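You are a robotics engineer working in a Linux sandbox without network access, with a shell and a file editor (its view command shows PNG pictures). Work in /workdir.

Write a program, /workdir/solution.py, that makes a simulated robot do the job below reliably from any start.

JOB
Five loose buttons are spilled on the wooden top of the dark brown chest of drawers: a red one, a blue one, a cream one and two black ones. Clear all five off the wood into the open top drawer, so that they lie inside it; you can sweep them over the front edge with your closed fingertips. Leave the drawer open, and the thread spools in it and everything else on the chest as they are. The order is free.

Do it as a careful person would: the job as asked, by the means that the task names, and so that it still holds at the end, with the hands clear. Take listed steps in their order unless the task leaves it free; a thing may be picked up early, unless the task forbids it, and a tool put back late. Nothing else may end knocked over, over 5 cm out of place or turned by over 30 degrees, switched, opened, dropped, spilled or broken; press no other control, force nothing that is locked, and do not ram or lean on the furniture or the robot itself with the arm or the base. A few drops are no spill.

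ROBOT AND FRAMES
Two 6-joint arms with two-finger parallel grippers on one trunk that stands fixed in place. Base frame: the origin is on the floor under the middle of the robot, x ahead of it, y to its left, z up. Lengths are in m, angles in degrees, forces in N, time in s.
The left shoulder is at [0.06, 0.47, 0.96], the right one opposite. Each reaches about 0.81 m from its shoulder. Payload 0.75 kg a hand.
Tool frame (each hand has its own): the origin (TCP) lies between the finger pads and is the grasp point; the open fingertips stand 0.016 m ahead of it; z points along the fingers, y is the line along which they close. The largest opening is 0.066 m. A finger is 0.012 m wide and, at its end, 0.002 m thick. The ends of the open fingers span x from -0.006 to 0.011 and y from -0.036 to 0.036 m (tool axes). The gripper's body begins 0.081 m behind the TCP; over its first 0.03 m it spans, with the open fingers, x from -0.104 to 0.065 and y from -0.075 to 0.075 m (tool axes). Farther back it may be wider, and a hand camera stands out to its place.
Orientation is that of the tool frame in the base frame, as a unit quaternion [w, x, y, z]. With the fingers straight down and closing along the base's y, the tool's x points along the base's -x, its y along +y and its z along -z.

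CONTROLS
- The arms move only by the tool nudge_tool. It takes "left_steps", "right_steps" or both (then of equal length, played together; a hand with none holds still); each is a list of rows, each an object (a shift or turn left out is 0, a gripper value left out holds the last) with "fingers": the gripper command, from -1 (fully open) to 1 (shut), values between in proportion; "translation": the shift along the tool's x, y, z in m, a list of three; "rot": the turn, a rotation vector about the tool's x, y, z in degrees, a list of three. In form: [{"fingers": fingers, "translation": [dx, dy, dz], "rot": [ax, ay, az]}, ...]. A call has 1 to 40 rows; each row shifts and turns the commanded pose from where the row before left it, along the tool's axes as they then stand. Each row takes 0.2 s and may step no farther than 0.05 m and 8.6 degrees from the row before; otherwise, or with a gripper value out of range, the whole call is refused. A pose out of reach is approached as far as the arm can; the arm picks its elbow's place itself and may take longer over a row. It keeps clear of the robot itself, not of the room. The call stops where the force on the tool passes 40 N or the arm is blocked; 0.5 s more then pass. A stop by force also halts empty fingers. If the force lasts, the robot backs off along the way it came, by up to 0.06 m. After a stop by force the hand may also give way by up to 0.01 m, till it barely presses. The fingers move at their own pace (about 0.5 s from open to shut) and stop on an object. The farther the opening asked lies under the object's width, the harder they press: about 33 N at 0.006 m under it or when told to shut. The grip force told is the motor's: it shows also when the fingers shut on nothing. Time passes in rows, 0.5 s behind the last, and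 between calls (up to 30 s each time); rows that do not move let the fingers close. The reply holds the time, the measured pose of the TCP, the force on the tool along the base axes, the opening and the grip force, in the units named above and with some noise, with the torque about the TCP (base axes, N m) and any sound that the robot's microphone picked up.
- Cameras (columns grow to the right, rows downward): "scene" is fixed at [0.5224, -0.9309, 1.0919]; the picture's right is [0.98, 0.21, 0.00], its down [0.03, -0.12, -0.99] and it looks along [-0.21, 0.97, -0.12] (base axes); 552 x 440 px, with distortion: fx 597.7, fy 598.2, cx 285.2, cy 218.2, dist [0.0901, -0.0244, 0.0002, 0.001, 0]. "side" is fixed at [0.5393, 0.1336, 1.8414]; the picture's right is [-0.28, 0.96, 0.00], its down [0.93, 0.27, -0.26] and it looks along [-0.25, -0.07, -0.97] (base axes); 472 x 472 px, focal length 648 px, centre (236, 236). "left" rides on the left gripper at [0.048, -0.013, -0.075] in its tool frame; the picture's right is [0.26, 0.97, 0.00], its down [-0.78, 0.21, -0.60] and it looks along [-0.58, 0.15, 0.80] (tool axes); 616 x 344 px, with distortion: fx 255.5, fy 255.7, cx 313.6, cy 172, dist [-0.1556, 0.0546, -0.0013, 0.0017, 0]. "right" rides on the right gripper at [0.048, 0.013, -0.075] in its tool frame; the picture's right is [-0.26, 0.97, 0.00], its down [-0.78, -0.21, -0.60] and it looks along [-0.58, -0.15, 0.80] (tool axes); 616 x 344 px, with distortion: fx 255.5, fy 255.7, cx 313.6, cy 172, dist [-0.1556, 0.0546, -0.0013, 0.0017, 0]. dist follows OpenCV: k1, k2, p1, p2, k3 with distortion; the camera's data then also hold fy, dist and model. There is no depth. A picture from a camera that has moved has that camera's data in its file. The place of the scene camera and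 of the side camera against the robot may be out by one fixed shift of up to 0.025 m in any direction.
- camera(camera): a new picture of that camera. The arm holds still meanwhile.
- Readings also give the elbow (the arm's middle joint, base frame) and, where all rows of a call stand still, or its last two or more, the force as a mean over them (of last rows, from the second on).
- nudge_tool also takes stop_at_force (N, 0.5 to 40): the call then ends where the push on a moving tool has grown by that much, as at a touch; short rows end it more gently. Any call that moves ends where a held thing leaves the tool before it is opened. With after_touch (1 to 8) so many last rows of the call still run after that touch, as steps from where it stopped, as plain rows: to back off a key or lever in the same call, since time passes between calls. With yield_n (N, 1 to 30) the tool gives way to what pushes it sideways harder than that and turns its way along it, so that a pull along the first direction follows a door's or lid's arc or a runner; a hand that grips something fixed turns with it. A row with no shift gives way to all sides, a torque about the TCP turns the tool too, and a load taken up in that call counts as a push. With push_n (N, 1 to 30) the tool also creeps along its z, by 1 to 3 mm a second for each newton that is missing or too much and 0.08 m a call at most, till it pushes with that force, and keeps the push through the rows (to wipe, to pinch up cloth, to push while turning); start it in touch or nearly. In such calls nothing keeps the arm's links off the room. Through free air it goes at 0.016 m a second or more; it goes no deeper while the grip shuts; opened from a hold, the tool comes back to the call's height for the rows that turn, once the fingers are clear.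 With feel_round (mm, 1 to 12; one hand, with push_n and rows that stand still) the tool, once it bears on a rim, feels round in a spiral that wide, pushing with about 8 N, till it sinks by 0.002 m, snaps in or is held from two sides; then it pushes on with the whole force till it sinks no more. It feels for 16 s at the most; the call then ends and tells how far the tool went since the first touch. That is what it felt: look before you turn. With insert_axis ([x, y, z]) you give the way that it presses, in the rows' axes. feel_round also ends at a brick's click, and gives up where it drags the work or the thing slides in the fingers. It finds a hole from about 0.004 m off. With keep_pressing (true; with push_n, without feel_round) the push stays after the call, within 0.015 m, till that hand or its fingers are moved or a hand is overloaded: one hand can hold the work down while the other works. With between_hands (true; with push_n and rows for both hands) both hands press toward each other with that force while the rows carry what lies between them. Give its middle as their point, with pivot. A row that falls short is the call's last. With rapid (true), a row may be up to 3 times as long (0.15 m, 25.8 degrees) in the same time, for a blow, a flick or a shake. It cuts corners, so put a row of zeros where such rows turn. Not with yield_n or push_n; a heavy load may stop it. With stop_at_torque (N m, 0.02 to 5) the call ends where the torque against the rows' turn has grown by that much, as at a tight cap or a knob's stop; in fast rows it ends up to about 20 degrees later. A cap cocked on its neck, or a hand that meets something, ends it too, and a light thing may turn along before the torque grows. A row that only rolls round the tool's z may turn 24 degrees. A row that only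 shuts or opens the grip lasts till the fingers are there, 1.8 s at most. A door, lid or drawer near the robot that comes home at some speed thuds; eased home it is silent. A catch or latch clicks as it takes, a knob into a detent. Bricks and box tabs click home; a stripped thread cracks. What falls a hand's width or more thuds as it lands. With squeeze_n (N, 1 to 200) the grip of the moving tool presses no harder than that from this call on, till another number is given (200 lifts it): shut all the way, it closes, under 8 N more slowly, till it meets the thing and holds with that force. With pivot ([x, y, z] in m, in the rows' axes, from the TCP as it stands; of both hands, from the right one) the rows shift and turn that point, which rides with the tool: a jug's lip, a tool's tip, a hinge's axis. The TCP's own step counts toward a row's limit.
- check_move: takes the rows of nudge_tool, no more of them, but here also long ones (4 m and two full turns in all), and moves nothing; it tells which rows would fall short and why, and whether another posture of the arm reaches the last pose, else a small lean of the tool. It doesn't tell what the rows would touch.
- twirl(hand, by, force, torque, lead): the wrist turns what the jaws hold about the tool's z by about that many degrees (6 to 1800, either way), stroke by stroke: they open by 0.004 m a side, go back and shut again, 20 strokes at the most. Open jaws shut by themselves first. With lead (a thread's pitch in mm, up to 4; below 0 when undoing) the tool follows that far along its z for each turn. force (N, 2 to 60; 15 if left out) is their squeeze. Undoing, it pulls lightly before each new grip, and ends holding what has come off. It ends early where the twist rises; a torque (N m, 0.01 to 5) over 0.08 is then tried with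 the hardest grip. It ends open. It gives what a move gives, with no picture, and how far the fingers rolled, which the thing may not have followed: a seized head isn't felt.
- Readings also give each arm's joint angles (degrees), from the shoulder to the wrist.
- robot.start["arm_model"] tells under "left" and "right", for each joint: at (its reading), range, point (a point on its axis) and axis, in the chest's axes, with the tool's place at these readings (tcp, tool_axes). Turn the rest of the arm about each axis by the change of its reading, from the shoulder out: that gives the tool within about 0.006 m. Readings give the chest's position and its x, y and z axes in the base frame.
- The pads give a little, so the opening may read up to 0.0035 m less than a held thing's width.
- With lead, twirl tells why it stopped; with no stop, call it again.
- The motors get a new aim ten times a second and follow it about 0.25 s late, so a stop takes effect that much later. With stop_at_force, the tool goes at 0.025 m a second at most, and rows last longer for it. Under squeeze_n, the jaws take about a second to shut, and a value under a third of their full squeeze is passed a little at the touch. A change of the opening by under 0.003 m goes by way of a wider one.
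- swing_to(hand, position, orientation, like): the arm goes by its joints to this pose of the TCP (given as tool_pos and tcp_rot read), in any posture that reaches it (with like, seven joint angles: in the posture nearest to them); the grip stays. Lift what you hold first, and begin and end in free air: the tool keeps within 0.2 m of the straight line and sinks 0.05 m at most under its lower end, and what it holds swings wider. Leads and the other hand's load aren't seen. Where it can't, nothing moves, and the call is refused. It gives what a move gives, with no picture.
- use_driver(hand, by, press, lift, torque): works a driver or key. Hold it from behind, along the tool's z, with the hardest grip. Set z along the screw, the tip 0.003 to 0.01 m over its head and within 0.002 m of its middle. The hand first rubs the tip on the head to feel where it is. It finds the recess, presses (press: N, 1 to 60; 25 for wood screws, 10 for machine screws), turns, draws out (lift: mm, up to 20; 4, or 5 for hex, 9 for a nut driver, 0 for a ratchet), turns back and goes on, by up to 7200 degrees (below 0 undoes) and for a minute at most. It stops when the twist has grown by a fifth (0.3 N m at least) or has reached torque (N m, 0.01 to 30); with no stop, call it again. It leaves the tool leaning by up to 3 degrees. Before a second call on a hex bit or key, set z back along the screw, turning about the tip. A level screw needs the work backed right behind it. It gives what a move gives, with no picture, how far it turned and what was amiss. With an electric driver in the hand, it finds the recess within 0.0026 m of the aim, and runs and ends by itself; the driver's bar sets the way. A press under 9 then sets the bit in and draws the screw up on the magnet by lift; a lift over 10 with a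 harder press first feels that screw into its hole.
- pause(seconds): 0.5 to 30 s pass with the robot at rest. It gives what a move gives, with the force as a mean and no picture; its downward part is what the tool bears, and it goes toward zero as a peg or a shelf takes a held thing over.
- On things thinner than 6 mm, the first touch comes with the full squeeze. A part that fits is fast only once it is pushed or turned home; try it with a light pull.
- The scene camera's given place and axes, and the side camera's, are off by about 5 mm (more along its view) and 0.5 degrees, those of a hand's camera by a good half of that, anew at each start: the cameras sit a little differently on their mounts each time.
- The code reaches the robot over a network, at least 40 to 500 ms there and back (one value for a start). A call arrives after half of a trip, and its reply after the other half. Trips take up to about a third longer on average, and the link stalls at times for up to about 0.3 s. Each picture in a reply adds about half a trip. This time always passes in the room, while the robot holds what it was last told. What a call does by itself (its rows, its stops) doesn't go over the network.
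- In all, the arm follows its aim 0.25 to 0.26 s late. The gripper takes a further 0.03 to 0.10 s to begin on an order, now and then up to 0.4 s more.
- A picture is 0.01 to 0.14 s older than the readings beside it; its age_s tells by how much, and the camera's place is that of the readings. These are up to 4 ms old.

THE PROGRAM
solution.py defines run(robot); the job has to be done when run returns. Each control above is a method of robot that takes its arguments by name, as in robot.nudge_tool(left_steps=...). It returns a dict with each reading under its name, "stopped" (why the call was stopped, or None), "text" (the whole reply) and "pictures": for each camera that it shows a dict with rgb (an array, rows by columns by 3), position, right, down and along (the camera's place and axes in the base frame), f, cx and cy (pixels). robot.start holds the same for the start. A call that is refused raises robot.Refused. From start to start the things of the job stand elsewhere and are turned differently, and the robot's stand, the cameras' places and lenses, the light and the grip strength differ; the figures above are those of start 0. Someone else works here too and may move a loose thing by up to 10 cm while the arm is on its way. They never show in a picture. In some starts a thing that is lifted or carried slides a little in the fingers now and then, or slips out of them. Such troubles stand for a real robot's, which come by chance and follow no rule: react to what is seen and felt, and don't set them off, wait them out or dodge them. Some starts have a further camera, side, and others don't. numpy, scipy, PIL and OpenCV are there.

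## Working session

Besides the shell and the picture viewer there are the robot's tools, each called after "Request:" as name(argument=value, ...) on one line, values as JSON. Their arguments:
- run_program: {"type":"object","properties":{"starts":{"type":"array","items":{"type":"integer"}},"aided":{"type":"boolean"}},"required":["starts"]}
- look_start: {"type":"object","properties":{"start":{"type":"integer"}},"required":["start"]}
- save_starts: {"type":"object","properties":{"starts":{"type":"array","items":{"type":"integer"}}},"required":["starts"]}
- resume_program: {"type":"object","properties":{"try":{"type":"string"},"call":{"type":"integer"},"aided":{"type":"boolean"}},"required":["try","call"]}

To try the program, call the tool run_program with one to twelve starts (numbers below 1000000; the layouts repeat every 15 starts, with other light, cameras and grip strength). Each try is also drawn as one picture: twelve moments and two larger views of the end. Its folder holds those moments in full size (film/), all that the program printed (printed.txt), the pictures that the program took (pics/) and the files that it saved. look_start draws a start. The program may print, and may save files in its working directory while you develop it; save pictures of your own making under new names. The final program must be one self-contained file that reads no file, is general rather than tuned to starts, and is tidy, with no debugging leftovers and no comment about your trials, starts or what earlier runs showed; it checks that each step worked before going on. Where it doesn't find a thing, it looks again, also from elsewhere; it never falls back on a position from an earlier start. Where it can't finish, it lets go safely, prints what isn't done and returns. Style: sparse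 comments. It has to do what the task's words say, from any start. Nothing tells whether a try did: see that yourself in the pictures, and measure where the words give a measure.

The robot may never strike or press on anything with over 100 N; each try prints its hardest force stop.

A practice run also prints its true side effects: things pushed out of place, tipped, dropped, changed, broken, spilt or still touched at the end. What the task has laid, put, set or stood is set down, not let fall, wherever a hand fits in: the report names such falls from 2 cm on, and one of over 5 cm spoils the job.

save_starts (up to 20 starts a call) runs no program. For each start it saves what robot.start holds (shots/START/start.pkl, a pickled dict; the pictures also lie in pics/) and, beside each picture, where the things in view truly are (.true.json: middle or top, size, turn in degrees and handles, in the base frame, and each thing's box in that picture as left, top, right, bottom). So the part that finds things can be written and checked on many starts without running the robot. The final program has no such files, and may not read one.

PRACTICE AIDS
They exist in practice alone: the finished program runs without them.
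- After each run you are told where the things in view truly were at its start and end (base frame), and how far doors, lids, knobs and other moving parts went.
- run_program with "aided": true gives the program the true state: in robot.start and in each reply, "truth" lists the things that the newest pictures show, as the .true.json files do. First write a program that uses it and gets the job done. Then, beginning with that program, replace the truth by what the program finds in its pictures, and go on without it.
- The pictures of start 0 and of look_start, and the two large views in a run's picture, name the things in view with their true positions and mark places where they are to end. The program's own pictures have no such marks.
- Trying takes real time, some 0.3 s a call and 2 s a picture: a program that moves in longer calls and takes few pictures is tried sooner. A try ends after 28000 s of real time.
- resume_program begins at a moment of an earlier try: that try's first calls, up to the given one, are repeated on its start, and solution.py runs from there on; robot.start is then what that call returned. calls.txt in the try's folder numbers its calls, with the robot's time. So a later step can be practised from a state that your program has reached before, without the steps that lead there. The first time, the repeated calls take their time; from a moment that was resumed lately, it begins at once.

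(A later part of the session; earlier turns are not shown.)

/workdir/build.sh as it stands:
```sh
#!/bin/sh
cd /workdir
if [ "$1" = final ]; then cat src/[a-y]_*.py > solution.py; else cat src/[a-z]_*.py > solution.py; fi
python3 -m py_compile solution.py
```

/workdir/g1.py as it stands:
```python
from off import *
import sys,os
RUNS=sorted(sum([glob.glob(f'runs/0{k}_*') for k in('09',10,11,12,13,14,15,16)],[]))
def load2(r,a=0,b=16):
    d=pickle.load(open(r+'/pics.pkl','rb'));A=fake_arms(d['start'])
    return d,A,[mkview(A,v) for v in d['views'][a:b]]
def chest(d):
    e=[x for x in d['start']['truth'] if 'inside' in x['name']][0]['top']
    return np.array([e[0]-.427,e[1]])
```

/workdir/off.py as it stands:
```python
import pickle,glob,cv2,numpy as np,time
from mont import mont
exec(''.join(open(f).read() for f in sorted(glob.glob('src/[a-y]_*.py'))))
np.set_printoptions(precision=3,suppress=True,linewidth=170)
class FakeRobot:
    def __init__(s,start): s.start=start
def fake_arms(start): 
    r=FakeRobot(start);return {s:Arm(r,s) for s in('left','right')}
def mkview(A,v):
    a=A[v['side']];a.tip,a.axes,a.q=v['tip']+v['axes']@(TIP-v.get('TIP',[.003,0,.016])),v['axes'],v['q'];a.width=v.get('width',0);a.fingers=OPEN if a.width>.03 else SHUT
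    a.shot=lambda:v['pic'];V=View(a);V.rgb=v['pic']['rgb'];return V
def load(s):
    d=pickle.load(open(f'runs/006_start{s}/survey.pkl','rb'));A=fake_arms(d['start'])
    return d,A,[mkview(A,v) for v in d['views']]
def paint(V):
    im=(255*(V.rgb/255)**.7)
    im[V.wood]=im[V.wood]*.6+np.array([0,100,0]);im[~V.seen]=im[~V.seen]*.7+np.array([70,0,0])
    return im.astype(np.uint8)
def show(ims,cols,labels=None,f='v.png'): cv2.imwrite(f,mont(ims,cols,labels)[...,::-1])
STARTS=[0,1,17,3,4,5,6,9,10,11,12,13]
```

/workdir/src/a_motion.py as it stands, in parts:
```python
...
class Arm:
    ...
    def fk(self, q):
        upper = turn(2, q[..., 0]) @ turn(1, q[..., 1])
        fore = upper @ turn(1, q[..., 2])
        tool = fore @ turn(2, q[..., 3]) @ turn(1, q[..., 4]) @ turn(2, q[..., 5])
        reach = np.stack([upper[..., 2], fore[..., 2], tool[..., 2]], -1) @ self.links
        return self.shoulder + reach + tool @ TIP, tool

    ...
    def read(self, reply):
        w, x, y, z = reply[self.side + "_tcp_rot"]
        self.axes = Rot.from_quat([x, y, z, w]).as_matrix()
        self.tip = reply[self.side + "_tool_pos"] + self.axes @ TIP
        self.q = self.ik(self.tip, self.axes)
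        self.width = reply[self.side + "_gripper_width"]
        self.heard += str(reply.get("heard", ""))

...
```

```bash
cd /workdir && cat > j1.py <<'E'
import pickle,glob,numpy as np,collections
np.set_printoptions(precision=2,suppress=True,linewidth=200)
D={}
for r in sorted(glob.glob('runs/01[3-79]_*')):
    try: d=pickle.load(open(r+'/pics.pkl','rb'))
    except Exception as e: continue
    if 'moves' in d: D[r]=d['moves']
pickle.dump(D,open('moves.pkl','wb'))
print(len(D),collections.Counter(m[5] for M in D.values() for m in M))
E
python3 j1.py; cat > j2.py <<'E'
import pickle,numpy as np
np.set_printoptions(precision=2,suppress=True,linewidth=200)
D=pickle.load(open('moves.pkl','rb'))
for r,M in D.items():
  for side in('left','right'):
    m=[x for x in M if x[0]==side and x[5]=='go']
    if len(m)<40: continue
    aim,dr,q=[np.array([x[k] for x in m]) for k in(1,2,3)]
    e=np.degrees(q-aim);out=[];res=[]
    s1,s2=np.sin(q[:,1]),np.sin(q[:,1]+q[:,2])
    for j in range(6):
        A=np.c_[-dr[:,j],np.ones(len(m))]
        if j==1: A=np.c_[A,s1,s2]
        if j==2: A=np.c_[A,s2]
        w=np.ones(len(m))
        for _ in range(5):
            p=np.linalg.lstsq(A*w[:,None],e[:,j]*w,rcond=None)[0];rr=e[:,j]-A@p;w=1/np.sqrt(1+(rr/.1)**2)
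        out.append(p[0]);res.append(np.median(abs(rr))*1.48)
        if j==1: g=p[1:]
        if j==2: g2=p[1:]
    print(r[5:],side[0],len(m),np.array(out),np.array(res),g,g2)
E
python3 j2.py
```

```text
29 Counter({'go': 3295, 'press_along': 2230, 'play': 61, 'survey': 61})
013_start130 l 72 [0.13 0.97 0.32 0.09 0.13 0.23] [0.2  0.3  0.29 0.28 0.29 0.28] [ 0.1   1.38 -0.24] [0.07 0.06]
013_start133 r 97 [0.11 1.12 0.52 0.08 0.28 0.2 ] [0.15 0.16 0.28 0.25 0.27 0.29] [-0.2   1.    0.15] [ 0.51 -0.63]
013_start135 l 59 [0.11 0.95 0.51 0.1  0.29 0.18] [0.11 0.19 0.31 0.29 0.22 0.29] [-0.13  1.32  0.01] [ 0.34 -0.37]
013_start135 r 45 [0.1  1.12 0.56 0.12 0.3  0.24] [0.13 0.15 0.2  0.3  0.19 0.24] [-3.11  1.12  2.86] [ 1.84 -1.68]
013_start191 l 100 [0.09 0.99 0.43 0.13 0.27 0.17] [0.11 0.22 0.2  0.31 0.26 0.27] [ 0.19  1.05 -0.2 ] [-0.81  1.07]
013_start191 r 51 [-0.02  1.07  0.44  0.17  0.26  0.24] [0.28 0.31 0.22 0.18 0.25 0.22] [-0.47  1.56  0.74] [-1.77  2.36]
013_start206 l 103 [0.16 1.02 0.51 0.11 0.29 0.23] [0.13 0.15 0.36 0.23 0.31 0.32] [ 1.24  1.29 -1.19] [-0.57  0.74]
013_start206 r 51 [0.05 1.02 0.31 0.09 0.27 0.22] [0.34 0.21 0.13 0.21 0.17 0.26] [ 2.48  1.9  -2.32] [-3.36  3.86]
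014_start136 l 48 [0.12 1.1  0.46 0.04 0.22 0.17] [0.13 0.15 0.16 0.21 0.16 0.24] [ 1.88  0.96 -1.77] [-4.56  4.59]
014_start136 r 57 [0.14 1.2  0.43 0.03 0.21 0.23] [0.08 0.18 0.34 0.22 0.31 0.21] [-7.62  0.66  7.9 ] [ 16.07 -16.41]
014_start138 l 49 [0.14 0.99 0.45 0.13 0.2  0.18] [0.14 0.2  0.32 0.27 0.21 0.19] [ 1.94  1.11 -2.2 ] [-4.49  4.71]
014_start138 r 48 [-0.01  1.2   0.52  0.14  0.27  0.15] [0.24 0.36 0.27 0.26 0.27 0.36] [-5.17  1.64  5.7 ] [ 5.97 -5.74]
014_start139 l 69 [0.1  0.95 0.39 0.06 0.23 0.14] [0.12 0.18 0.19 0.38 0.24 0.21] [ 0.32  0.96 -0.32] [-0.21  0.15]
014_start140 l 73 [0.08 1.24 0.56 0.14 0.25 0.15] [0.13 0.23 0.32 0.32 0.35 0.25] [-0.6   1.55  0.34] [ 2.17 -2.25]
014_start141 l 60 [0.12 0.9  0.34 0.11 0.24 0.18] [0.19 0.22 0.34 0.52 0.29 0.39] [ 0.39  1.04 -0.49] [ 0.45 -0.43]
014_start141 r 46 [0.05 1.16 0.47 0.04 0.24 0.05] [0.11 0.18 0.36 0.35 0.31 0.29] [-3.24  0.82  3.11] [ 5.93 -6.01]
014_start142 r 86 [0.14 1.16 0.44 0.13 0.2  0.15] [0.1  0.26 0.34 0.21 0.31 0.26] [ 0.17  1.07 -0.25] [ 3.33 -3.3 ]
015_start221 l 82 [0.15 0.92 0.36 0.15 0.23 0.24] [0.17 0.25 0.27 0.5  0.28 0.45] [-1.25  0.92  1.15] [ 1.32 -1.28]
015_start236 l 79 [0.1  0.96 0.42 0.08 0.21 0.19] [0.15 0.27 0.28 0.36 0.33 0.37] [-0.01  1.15  0.09] [ 1.09 -1.17]
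015_start251 l 79 [0.15 0.91 0.43 0.14 0.28 0.19] [0.17 0.26 0.28 0.41 0.25 0.29] [ 0.48  1.09 -0.59] [ 0.18 -0.17]
015_start266 l 83 [0.16 0.95 0.37 0.03 0.29 0.2 ] [0.17 0.26 0.35 0.43 0.3  0.42] [-0.34  0.84  0.5 ] [ 0.7  -0.83]
015_start281 l 84 [0.15 0.94 0.45 0.2  0.26 0.26] [0.2  0.24 0.3  0.34 0.24 0.24] [ 0.6   1.08 -0.67] [ 0.44 -0.25]
015_start296 l 80 [0.1  0.94 0.32 0.15 0.3  0.13] [0.19 0.23 0.39 0.31 0.27 0.33] [ 1.95  1.28 -2.  ] [-0.35  0.44]
016_start144 l 84 [0.13 1.13 0.43 0.09 0.25 0.17] [0.13 0.18 0.3  0.25 0.18 0.22] [-1.82  1.17  1.86] [ 0.32 -0.44]
016_start147 l 88 [0.11 1.22 0.54 0.09 0.24 0.23] [0.12 0.18 0.29 0.2  0.24 0.22] [-1.19  1.28  1.14] [ 7.59 -7.96]
016_start148 r 87 [0.13 1.17 0.44 0.16 0.27 0.26] [0.1  0.15 0.21 0.28 0.21 0.24] [-0.98  0.95  1.07] [-1.35  1.4 ]
016_start152 l 60 [0.13 1.17 0.4  0.12 0.2  0.21] [0.11 0.23 0.32 0.23 0.29 0.24] [-1.71  1.5   1.26] [ 1.31 -1.09]
016_start311 l 114 [0.15 0.94 0.43 0.12 0.3  0.16] [0.19 0.21 0.3  0.29 0.32 0.36] [ 0.59  1.12 -0.87] [-0.02  0.41]
016_start311 r 47 [0.05 0.92 0.34 0.15 0.16 0.18] [0.28 0.29 0.4  0.27 0.31 0.4 ] [-2.13  1.24  2.49] [ 3.7 -3.4]
016_start326 l 88 [0.16 1.03 0.38 0.15 0.32 0.2 ] [0.19 0.29 0.35 0.31 0.28 0.25] [ 0.89  1.33 -1.05] [ 1.97 -2.03]
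016_start341 l 95 [0.14 0.99 0.44 0.16 0.18 0.12] [0.11 0.19 0.33 0.24 0.35 0.16] [-0.43  1.4   0.3 ] [ 0.15 -0.18]
017_start150 l 50 [0.18 1.02 0.35 0.13 0.14 0.28] [0.25 0.24 0.48 0.36 0.36 0.3 ] [-0.51  1.04  0.64] [ 0.17 -0.15]
017_start150 r 46 [0.06 1.13 0.67 0.12 0.39 0.19] [0.16 0.26 0.52 0.25 0.29 0.24] [-7.08  1.46  6.85] [ 7.21 -7.46]
017_start163 r 88 [0.14 1.14 0.45 0.13 0.24 0.21] [0.1  0.18 0.3  0.22 0.25 0.27] [-0.26  1.05  0.37] [ 0.5  -0.72]
017_start164 l 91 [0.13 1.03 0.39 0.11 0.28 0.15] [0.13 0.2  0.18 0.2  0.17 0.16] [ 0.71  1.26 -0.83] [ 1.32 -1.33]
017_start179 l 97 [0.15 1.   0.38 0.02 0.32 0.14] [0.15 0.19 0.32 0.24 0.26 0.2 ] [-0.17  1.42  0.13] [ 1.69 -1.91]
019_start1012 r 98 [0.13 1.25 0.43 0.12 0.22 0.19] [0.16 0.31 0.38 0.2  0.31 0.22] [-0.2   1.3   0.16] [-3.67  3.33]
```

```bash
cd /workdir && cat > j3.py <<'E'
import glob,re,numpy as np,sys
np.set_printoptions(precision=1,suppress=True,linewidth=200)
pats=sys.argv[1:] or ['01[3-79]']
allv=[];alln=[]
for r in sorted(sum([glob.glob(f'runs/{p}_*') for p in pats],[])):
    try: L=open(r+'/log.txt').read().split('\n')
    except: continue
    out=[]
    for l in L:
        if l.startswith(('DRAW','PUSH')): side=re.search(r"'(\w)",l).group(1)
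        if l.startswith('  down'):
            t=np.array([[float(x) for x in w.split(',')] for w in l.split(']')[-1].split()])
            low=t[1:];dev=np.hypot(low[:,0],low[:,1]).max();up=np.diff(t[:,2]).max()
            out.append('%s%d/%d'%(side,round(dev),max(up,0)));allv.append((dev,up,t[-1,0],t[-1,1],low[:,0].max()))
    print(r[5:],' '.join(out))
a=np.array(allv);print(len(a),'dev pct50/90/97',np.percentile(a[:,0],[50,90,97]),'up',np.percentile(a[:,1],[50,90,97]),'final',np.percentile(np.hypot(a[:,2],a[:,3]),[50,90,97]),'fwd',np.percentile(a[:,4],[50,90,97,100]))
E
python3 j3.py
```

```text
013_start130 r4/0 r4/5 l1/0 l3/3 l1/0 l3/0 l3/0 l4/0 l4/0 l4/9
013_start133 r2/0 r1/0 r6/4 r4/3 r2/0 r2/0 r1/0 r3/0 r2/0 r3/0 r1/0
013_start135 l2/0 r3/0 r4/4 l3/0 l3/0 l5/6 l4/0 l4/1 r2/0 r1/0
013_start191 r4/2 r4/0 r1/0 l3/0 l2/0 l4/5 l4/6 l3/0 l1/0 l2/0 l1/0
013_start206 r2/0 r3/0 l3/0 l2/0 l5/0 l2/0 l2/0 l1/0 l3/0 l1/0
014_start136 r4/0 r3/0 r4/0 r5/4 r3/0 r4/6 l1/0 l2/0 l2/0 l4/2 l3/0
014_start138 l2/0 l1/0 l2/0 l4/0 l2/0 r3/0 r4/6 r10/0 r2/0
014_start139 l2/0 l3/0 l2/0 l3/0 l2/0 l1/0 l1/0 r3/0 l2/0
014_start140 r2/0 r3/0 l4/0 l2/0 l3/0 l4/0 l4/4 l2/0 l2/0 l1/0
014_start141 r3/0 r1/0 l4/0 l4/1 l3/0 l3/0 l1/3 l1/0 r2/0 r3/4
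014_start142 r3/0 r7/8 r1/0 r2/0 r3/0 r4/0 r2/0 r4/0 r6/7 l1/0
015_start221 r5/8 r4/0 l3/0 l1/0 l3/1 l3/0 l4/0 l3/0 l5/2 l2/0
015_start236 r5/3 r3/1 l3/0 l1/0 l3/2 l3/1 l3/0 l2/1 l4/0 l2/0
015_start251 r4/1 r2/0 l2/0 l2/0 l3/0 l1/0 l3/0 l2/2 l2/0 l2/0
015_start266 r4/1 r2/0 l4/3 l3/3 l5/1 l1/0 l3/0 l2/0 l4/0 l1/0
015_start281 r4/0 r4/1 l2/0 l3/3 l2/0 l3/0 l3/0 l2/0 l2/0 l2/0
015_start296 r4/1 r8/6 l3/0 l3/1 l2/0 l4/5 l2/0 l1/0 l2/0 l2/0
016_start144 l3/0 l2/2 l3/2 l1/0 l3/0 l5/3 l6/6 l6/8 l1/0 r4/0 r1/0
016_start147 l3/0 l1/0 l3/0 l2/0 l3/0 l3/6 l1/0 l1/0 l1/0 l4/0 l4/0
016_start148 r2/0 r1/0 l3/0 r1/0 r1/0 r1/0 r2/0 r2/0 r6/1 r1/0
016_start152 r2/0 l3/0 l1/0 l3/1 l2/0 r3/0 r4/3 l3/0 l4/1
016_start311 l2/0 l1/0 l2/1 l5/3 l3/2 l2/3 l2/0 l2/2 l4/2 l4/0 l3/3 r5/2 r2/0
016_start326 r5/0 r4/5 l3/3 l1/0 l4/2 l2/0 l4/0 l2/0 l2/0 l2/0 l2/0
016_start341 l4/0 l4/0 l4/1 l2/0 l3/0 l2/0 l2/0 l2/0 l3/0 l1/0
017_start150 l2/0 r4/0 r5/1 l4/0 l2/0 l3/0 l3/0 r3/1 r2/0
017_start163 r2/0 r0/0 r4/0 r1/0 r1/0 r1/0 r4/2 r1/0 r3/0 r2/0
017_start164 l3/0 l4/0 l3/1 l2/0 l4/0 l2/0 l5/0 l3/0 l3/2 l1/0
017_start179 l4/0 l1/0 l1/0 l5/4 l3/0 l3/2 l5/0 l3/0 l3/3 l6/0 l2/3
019_start1012 r4/0 r4/2 r6/2 r6/3 r4/0 r4/4 r3/5 r4/3 r2/0 r9/8 r4/0 r2/0
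298 dev pct50/90/97 [2.8 4.5 5.8] up [0. 3. 6.] final [2.  3.2 4. ] fwd [ 1.  3.  5. 10.]
```

```bash
cd /workdir && cat > j4.py <<'E'
import pickle,numpy as np,sys
np.set_printoptions(precision=2,suppress=True,linewidth=220,floatmode='fixed',sign=' ')
D=pickle.load(open('moves.pkl','rb'));M=D['runs/'+sys.argv[1]]
PLAY=np.radians([0.25, 0.95, 0.5, 0.25, 0.3, 0.25])
idx=[i for i in range(1,len(M)) if M[i][5]=='press_along' and M[i-1][5]=='go']
for k in map(int,sys.argv[2:]):
  i=idx[k]
  for n in range(i-7,i+5):
    s,aim,dr,q,b,c=M[n];tg=aim-PLAY*dr+b;dq=q-M[n-1][3]
    print(c[:5],'want',np.degrees(tg-M[n-1][3])[[0,1,2,4]],'daim',np.degrees(aim-M[n-1][1])[[0,1,2,4]],'dq',np.degrees(dq)[[0,1,2,4]],'drive',dr[[0,1,2,4]],'q-aim',np.degrees(q-aim)[[0,1,2,4]])
  print()
E
python3 j4.py 019_start1012 9 2 3; python3 j4.py 014_start138 7
```

```text
go want [-9.00  4.66 -1.99 -6.56] daim [-9.50  6.56 -2.99 -6.56] dq [-9.28  3.67 -1.66 -6.84] drive [-1.00  1.00 -1.00 -1.00] q-aim [ 0.27 -0.85  0.70  0.49]
go want [-6.31  2.94 -3.79 -1.17] daim [-6.31  2.94 -3.79 -1.17] dq [-6.51  3.47 -4.44 -1.00] drive [-1.00  1.00 -1.00 -1.00] q-aim [ 0.07 -0.31  0.05  0.67]
go want [ -5.00   7.36 -13.72   3.79] daim [ -5.00   7.36 -13.72   4.39] dq [ -4.93   7.17 -13.49   4.02] drive [-1.00  1.00 -1.00  1.00] q-aim [ 0.14 -0.51  0.28  0.30]
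go want [-0.80  2.79 -2.56 -0.74] daim [-0.80  2.79 -2.56 -1.34] dq [-0.85  2.94 -2.80 -0.70] drive [-1.00  1.00 -1.00 -1.00] q-aim [ 0.09 -0.36  0.04  0.94]
go want [-0.27  1.47 -1.06 -0.45] daim [-0.27  1.47 -1.06 -0.45] dq [-0.04  1.92 -1.74 -0.18] drive [-1.00  1.00 -1.00 -1.00] q-aim [ 0.32  0.09 -0.64  1.21]
go want [-0.23 -0.45  0.68 -0.27] daim [-0.23 -2.35  1.68 -0.27] dq [-0.44  0.03  0.50 -0.14] drive [-1.00 -1.00  1.00 -1.00] q-aim [ 0.11  2.48 -1.81  1.33]
go want [ 0.21 -0.48  0.18 -0.13] daim [ 0.71 -0.48  0.18 -0.13] dq [ 0.39 -0.56  1.07 -0.57] drive [ 1.00 -1.00  1.00 -1.00] q-aim [-0.21  2.40 -0.92  0.90]
press want [-0.44  1.45 -2.06  0.16] daim [-0.94  3.35 -3.06  0.76] dq [-0.64  1.00 -3.17  0.89] drive [-1.00  1.00 -1.00  1.00] q-aim [ 0.09  0.05 -1.03  1.03]
press want [ 0.49 -0.46  3.43 -1.95] daim [ 0.78 -2.81  3.32 -1.82] dq [ 0.49 -0.60  3.48 -2.20] drive [ 1.00 -1.00  1.00 -1.00] q-aim [-0.20  2.27 -0.88  0.64]
press want [-0.41  1.87 -2.77  1.04] daim [-0.91  3.63 -3.72  1.38] dq [-0.69  1.49 -3.71  1.67] drive [-1.00  1.00 -1.00  1.00] q-aim [ 0.02  0.13 -0.86  0.93]
go want [ 1.96 -7.80  8.04  0.97] daim [  2.18 -10.07   8.10   1.00] dq [ 1.99 -7.51  7.44  1.34] drive [ 1.00 -1.00  1.00 -1.00] q-aim [-0.18  2.70 -1.52  1.27]
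go want [-0.86  2.21 -1.52 -1.03] daim [-1.36  4.11 -2.52 -1.03] dq [-1.05  1.09 -0.96 -1.39] drive [-1.00  1.00 -1.00 -1.00] q-aim [ 0.13 -0.33  0.04  0.90]

press want [ 2.14  2.92 -3.14  2.07] daim [ 2.48  1.99 -4.68  2.47] dq [ 2.14  1.43 -2.65  1.54] drive [ 1.00  1.00 -1.00  1.00] q-aim [-0.42 -0.93  0.43 -0.01]
go want [ 0.17 -2.27 -3.76  7.52] daim [ 0.18 -5.66 -2.30  6.99] dq [ 0.53 -2.19 -3.33  7.86] drive [ 1.00 -1.00  0.93  1.00] q-aim [-0.06  2.53 -0.60  0.86]
go want [ 4.06 -7.14  7.01 -0.26] daim [ 4.06 -7.14  7.05 -0.59] dq [ 4.07 -7.48  6.95 -0.96] drive [ 1.00 -1.00  1.00 -0.08] q-aim [-0.05  2.18 -0.70  0.49]
go want [-1.68 -0.91  2.07 -1.62] daim [-2.18 -0.91  2.07 -1.90] dq [-1.81 -0.99  2.05 -1.92] drive [-1.00 -1.00  1.00 -1.00] q-aim [ 0.31  2.11 -0.71  0.46]
go want [-4.46  5.81 -4.77 -0.76] daim [-4.46  7.71 -5.77 -0.76] dq [-4.68  5.06 -4.81 -0.63] drive [-1.00  1.00 -1.00 -1.00] q-aim [ 0.10 -0.54  0.25  0.59]
go want [-1.76  5.95 -5.05 -0.27] daim [-1.76  5.95 -5.05 -0.19] dq [-1.73  5.72 -4.50 -0.75] drive [-1.00  1.00 -1.00 -0.75] q-aim [ 0.13 -0.76  0.80  0.03]
go want [-0.04  1.12 -0.46 -0.50] daim [-0.04  1.12 -0.46 -0.58] dq [-0.07  1.55 -1.40  0.17] drive [-1.00  1.00 -1.00 -1.00] q-aim [ 0.09 -0.33 -0.15  0.78]
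press want [ 0.03 -0.19  0.96 -0.93] daim [ 0.22 -0.61  1.96 -0.93] dq [-0.01  0.00  1.76 -1.08] drive [-0.24  0.56  1.00 -1.00] q-aim [-0.14  0.28 -0.35  0.63]
press want [ 0.04  0.42 -1.37  0.10] daim [-0.03  1.04 -1.57 -0.05] dq [ 0.01  0.32 -0.94 -0.18] drive [-0.31  1.00 -1.00 -1.00] q-aim [-0.11 -0.43  0.28  0.50]
press want [ 4.47 -7.87 14.13 -6.21] daim [ 4.77 -9.87 15.55 -6.49] dq [ 4.73 -7.00 14.11 -5.88] drive [ 1.00 -1.00  1.00 -1.00] q-aim [-0.15  2.44 -1.16  1.12]
go want [ 0.05 -4.92  1.05  2.69] daim [ 0.32 -4.05  1.04  3.62] dq [ 0.50 -4.50  1.42  3.03] drive [ 1.00 -1.00  1.00  1.00] q-aim [ 0.04  2.00 -0.78  0.52]
go want [ 1.39 -1.23 -6.24  6.38] daim [ 1.39 -1.23 -7.24  6.38] dq [ 1.32 -0.72 -7.62  7.10] drive [ 1.00 -1.00 -1.00  1.00] q-aim [-0.02  2.50 -1.16  1.25]

go want [ 1.39 -1.23 -6.24  6.38] daim [ 1.39 -1.23 -7.24  6.38] dq [ 1.32 -0.72 -7.62  7.10] drive [ 1.00 -1.00 -1.00  1.00] q-aim [-0.02  2.50 -1.16  1.25]
go want [ 1.08 -3.06  6.83 -9.47] daim [  1.08  -3.06   7.83 -10.07] dq [  1.04  -3.43   8.04 -10.41] drive [ 1.00 -1.00  1.00 -1.00] q-aim [-0.06  2.13 -0.94  0.91]
go want [-9.57  7.26 -7.67  0.22] daim [-10.07   9.16  -8.67   0.82] dq [-9.71  7.19 -8.44  0.48] drive [-1.00  1.00 -1.00  1.00] q-aim [ 0.30  0.16 -0.71  0.57]
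go want [ -4.75   7.64 -12.87   5.87] daim [ -4.75   7.64 -12.87   5.87] dq [ -4.78   7.37 -12.44   5.78] drive [-1.00  1.00 -1.00  1.00] q-aim [ 0.28 -0.11 -0.27  0.49]
go want [ 0.22  1.46  0.56 -2.11] daim [ 0.72  1.46  1.56 -2.71] dq [ 0.42  1.81  0.69 -1.79] drive [ 1.00  1.00  1.00 -1.00] q-aim [-0.02  0.23 -1.14  1.40]
go want [-0.18  0.81 -0.55 -1.06] daim [-0.62  0.81 -1.55 -1.06] dq [-0.45  0.64 -0.97 -1.53] drive [-0.76  1.00 -1.00 -1.00] q-aim [ 0.14  0.06 -0.56  0.93]
go want [ 0.28  0.17  0.43  0.47] daim [ 0.72  0.17  1.43  1.07] dq [ 0.43  0.70 -0.29  1.34] drive [ 1.00  1.00  1.00  1.00] q-aim [-0.15  0.59 -2.27  1.19]
press want [-0.14  0.16  0.43 -1.27] daim [-0.48  0.16 -0.57 -1.27] dq [-0.23  0.01  0.86 -1.93] drive [-0.35  1.00 -1.00  1.00] q-aim [ 0.11  0.44 -0.85  0.53]
press want [ 0.09  0.58 -0.67  0.46] daim [ 0.03  0.44 -0.24 -0.79] dq [ 0.03 -0.03  0.12 -0.89] drive [-0.27  1.00 -1.00 -0.98] q-aim [ 0.10 -0.02 -0.49  0.43]
press want [ 0.06  0.68 -0.35  0.84] daim [-0.01  0.07  1.44 -0.52] dq [-0.01  0.01  1.56 -0.53] drive [-0.28  1.00  1.00 -1.00] q-aim [ 0.10 -0.08 -0.37  0.42]
press want [ 0.08  1.09 -2.11  1.16] daim [ 0.03  0.42 -1.21 -0.21] dq [-0.03  0.42 -1.21  0.10] drive [-0.20  1.00 -1.00 -1.00] q-aim [ 0.04 -0.08 -0.37  0.73]
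press want [ 3.28 -3.63  7.14 -2.73] daim [ 3.47 -6.20  9.05 -3.80] dq [ 3.37 -4.15  8.43 -3.84] drive [ 1.00 -1.00  1.00 -1.00] q-aim [-0.06  1.96 -0.98  0.69]

go want [-6.54  2.95  0.39 -6.64] daim [-7.04  4.48  0.29 -6.64] dq [-6.77  1.94  0.62 -6.73] drive [-1.00  0.61  0.80 -1.00] q-aim [ 0.26  0.42  0.36  0.22]
go want [-6.56  1.91 -1.74 -2.79] daim [-6.56  2.28 -2.64 -2.79] dq [-6.70  2.13 -2.21 -2.31] drive [-1.00  1.00 -1.00 -1.00] q-aim [ 0.12  0.26  0.79  0.69]
go want [-6.38  2.38 -3.96 -1.87] daim [-6.38  2.38 -3.96 -1.87] dq [-6.22  2.43 -3.99 -2.29] drive [-1.00  1.00 -1.00 -1.00] q-aim [ 0.28  0.32  0.76  0.28]
go want [-2.99  2.79 -4.96  1.12] daim [-2.99  2.79 -4.96  1.72] dq [-2.93  2.90 -4.99  1.49] drive [-1.00  1.00 -1.00  1.00] q-aim [ 0.34  0.43  0.73  0.05]
go want [-1.62 -0.24  2.39 -2.98] daim [-1.62 -2.14  3.39 -3.58] dq [-1.67  0.09  2.18 -2.86] drive [-1.00 -1.00  1.00 -1.00] q-aim [ 0.29  2.66 -0.48  0.76]
go want [-0.31  1.39 -1.13 -0.60] daim [-0.31  3.29 -2.13 -0.60] dq [-0.39  0.87 -0.81 -1.13] drive [-1.00  1.00 -1.00 -1.00] q-aim [ 0.21  0.24  0.84  0.23]
go want [ 0.08  0.52 -0.32  0.53] daim [ 0.28  0.52 -0.32  1.13] dq [ 0.02  0.51 -0.25  0.44] drive [-0.21  1.00 -1.00  1.00] q-aim [-0.05  0.23  0.92 -0.46]
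press want [-0.07  0.65 -0.59 -0.07] daim [-0.27  0.65 -0.59 -0.32] dq [ 0.01  0.85 -1.15  0.42] drive [-0.99  1.00 -1.00  0.16] q-aim [ 0.22  0.43  0.35  0.28]
press want [-0.17  0.31  0.23 -0.68] daim [-0.09  0.50 -0.33 -0.54] dq [-0.08  0.40 -0.38  0.08] drive [-1.00  1.00 -1.00 -1.00] q-aim [ 0.24  0.33  0.30  0.90]
press want [-0.17  0.37  0.34 -0.97] daim [-0.08  0.47 -0.27 -0.21] dq [-0.03  0.54 -0.38 -0.16] drive [-1.00  1.00 -1.00 -1.00] q-aim [ 0.29  0.40  0.19  0.95]
press want [-0.27  0.44  0.19 -0.93] daim [-0.12  0.61 -0.53 -0.12] dq [-0.16  0.54 -0.30 -0.27] drive [-1.00  1.00 -1.00 -1.00] q-aim [ 0.26  0.33  0.42  0.80]
press want [-0.12  0.16  0.61 -0.99] daim [-0.00  0.26  0.68 -0.33] dq [-0.07  0.03  0.41 -1.17] drive [-1.00  1.00  0.14 -1.00] q-aim [ 0.19  0.10  0.15 -0.04]
```

```bash
cd /workdir && cat > j5.py <<'E'
from g1 import *
np.set_printoptions(precision=2,suppress=True,linewidth=250,floatmode='fixed',sign=' ')
d=pickle.load(open('runs/'+sys.argv[1]+'/pics.pkl','rb'));A=fake_arms(d['start']);M=d['moves'];x,y=float(sys.argv[2]),float(sys.argv[3])
for n in range(1,len(M)):
    s,aim,dr,q,b,c=M[n];tg=aim-PLAY*dr+b;dq=q-M[n-1][3];p=A[s].fk(q)[0]*1e3
    if np.hypot(p[0]-x,p[1]-y)<float(sys.argv[4]) and p[2]<925:
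        J=[1,2,4];print(c[:2],'tg',(A[s].fk(tg)[0]*1e3).round().astype(int),'tip',p.round().astype(int),'want',np.degrees(tg-M[n-1][3])[J],'dq',np.degrees(dq)[J],'drv',dr[J],'q-aim',np.degrees(q-aim)[J],'q',np.degrees(q[J]).round().astype(int))
E
python3 j5.py 019_start1012 565 -55 45
```

```text
go tg [546 -57 899] tip [545 -58 899] want [  7.36 -13.72   3.79] dq [  7.17 -13.49   4.02] drv [ 1.00 -1.00  1.00] q-aim [-0.51  0.28  0.30] q [ 55  46  56]
go tg [556 -57 886] tip [557 -57 886] want [ 2.79 -2.56 -0.74] dq [ 2.94 -2.80 -0.70] drv [ 1.00 -1.00 -1.00] q-aim [-0.36  0.04  0.94] q [ 58  43  55]
go tg [561 -56 877] tip [561 -53 876] want [ 1.47 -1.06 -0.45] dq [ 1.92 -1.74 -0.18] drv [ 1.00 -1.00 -1.00] q-aim [ 0.09 -0.64  1.21] q [ 60  41  55]
go tg [561 -56 877] tip [561 -57 872] want [-0.45  0.68 -0.27] dq [ 0.03  0.50 -0.14] drv [-1.00  1.00 -1.00] q-aim [ 2.48 -1.81  1.33] q [ 60  42  55]
go tg [561 -56 877] tip [558 -56 872] want [-0.48  0.18 -0.13] dq [-0.56  1.07 -0.57] drv [-1.00  1.00 -1.00] q-aim [ 2.40 -0.92  0.90] q [ 59  43  54]
pr tg [565 -55 869] tip [569 -55 880] want [ 1.45 -2.06  0.16] dq [ 1.00 -3.17  0.89] drv [ 1.00 -1.00  1.00] q-aim [ 0.05 -1.03  1.03] q [ 60  40  55]
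pr tg [560 -56 866] tip [562 -56 868] want [-0.46  3.43 -1.95] dq [-0.60  3.48 -2.20] drv [-1.00  1.00 -1.00] q-aim [ 2.27 -0.88  0.64] q [ 60  43  53]
pr tg [567 -55 863] tip [571 -55 873] want [ 1.87 -2.77  1.04] dq [ 1.49 -3.71  1.67] drv [ 1.00 -1.00  1.00] q-aim [ 0.13 -0.86  0.93] q [ 61  40  55]
go tg [540 -60 905] tip [541 -59 906] want [-7.80  8.04  0.97] dq [-7.51  7.44  1.34] drv [-1.00  1.00 -1.00] q-aim [ 2.70 -1.52  1.27] q [ 53  47  56]
go tg [551 -60 893] tip [552 -61 901] want [ 2.21 -1.52 -1.03] dq [ 1.09 -0.96 -1.39] drv [ 1.00 -1.00 -1.00] q-aim [-0.33  0.04  0.90] q [ 55  46  55]
go tg [556 -59 884] tip [556 -60 883] want [ 2.69 -1.73 -0.12] dq [ 2.53 -1.26 -0.45] drv [ 1.00 -1.00 -1.00] q-aim [-0.49  0.51  0.57] q [ 57  45  54]
pr tg [558 -58 880] tip [559 -57 881] want [ 0.76 -0.94  0.17] dq [ 0.86 -1.08 -0.13] drv [ 1.00 -1.00 -0.86] q-aim [-0.39  0.37  0.23] q [ 58  44  54]
pr tg [559 -58 877] tip [560 -57 879] want [ 0.35 -0.12  0.10] dq [ 0.34 -0.24 -0.06] drv [ 1.00 -1.00 -1.00] q-aim [-0.50  0.38  0.42] q [ 58  43  54]
pr tg [560 -58 874] tip [562 -57 876] want [ 0.46 -0.14 -0.05] dq [ 0.66 -0.64  0.08] drv [ 1.00 -1.00 -1.00] q-aim [-0.29  0.01  0.70] q [ 59  43  54]
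pr tg [562 -58 871] tip [562 -57 873] want [ 0.37  0.01 -0.24] dq [ 0.21  0.19 -0.41] drv [ 1.00 -1.00 -1.00] q-aim [-0.65  0.69  0.40] q [ 59  43  54]
pr tg [562 -58 868] tip [562 -57 868] want [ 0.33  0.08 -0.23] dq [ 0.49 -0.22 -0.03] drv [ 1.00  1.00 -1.00] q-aim [-0.33 -0.79  0.77] q [ 60  43  54]
pr tg [562 -58 865] tip [563 -57 868] want [ 0.02  0.56 -0.60] dq [-0.07  0.30 -0.55] drv [ 1.00  1.00 -1.00] q-aim [-0.58 -0.75  0.62] q [ 60  43  53]
pr tg [561 -58 862] tip [563 -57 868] want [-0.07  1.15 -0.70] dq [-0.28  0.74 -0.76] drv [-0.62  1.00 -1.00] q-aim [ 0.84 -0.90  0.51] q [ 59  44  52]
pr tg [523 -54 862] tip [525 -53 868] want [-5.17 10.58 -3.17] dq [-5.57 10.57 -3.37] drv [-1.00  1.00 -1.00] q-aim [ 1.01 -0.51  0.37] q [ 54  54  49]
```

```bash
cd /workdir && ./build.sh final && cmp solution.py final_v1.py && md5sum solution.py
```

```text
a06686bbdad7648b446eba533a42180d  solution.py
```

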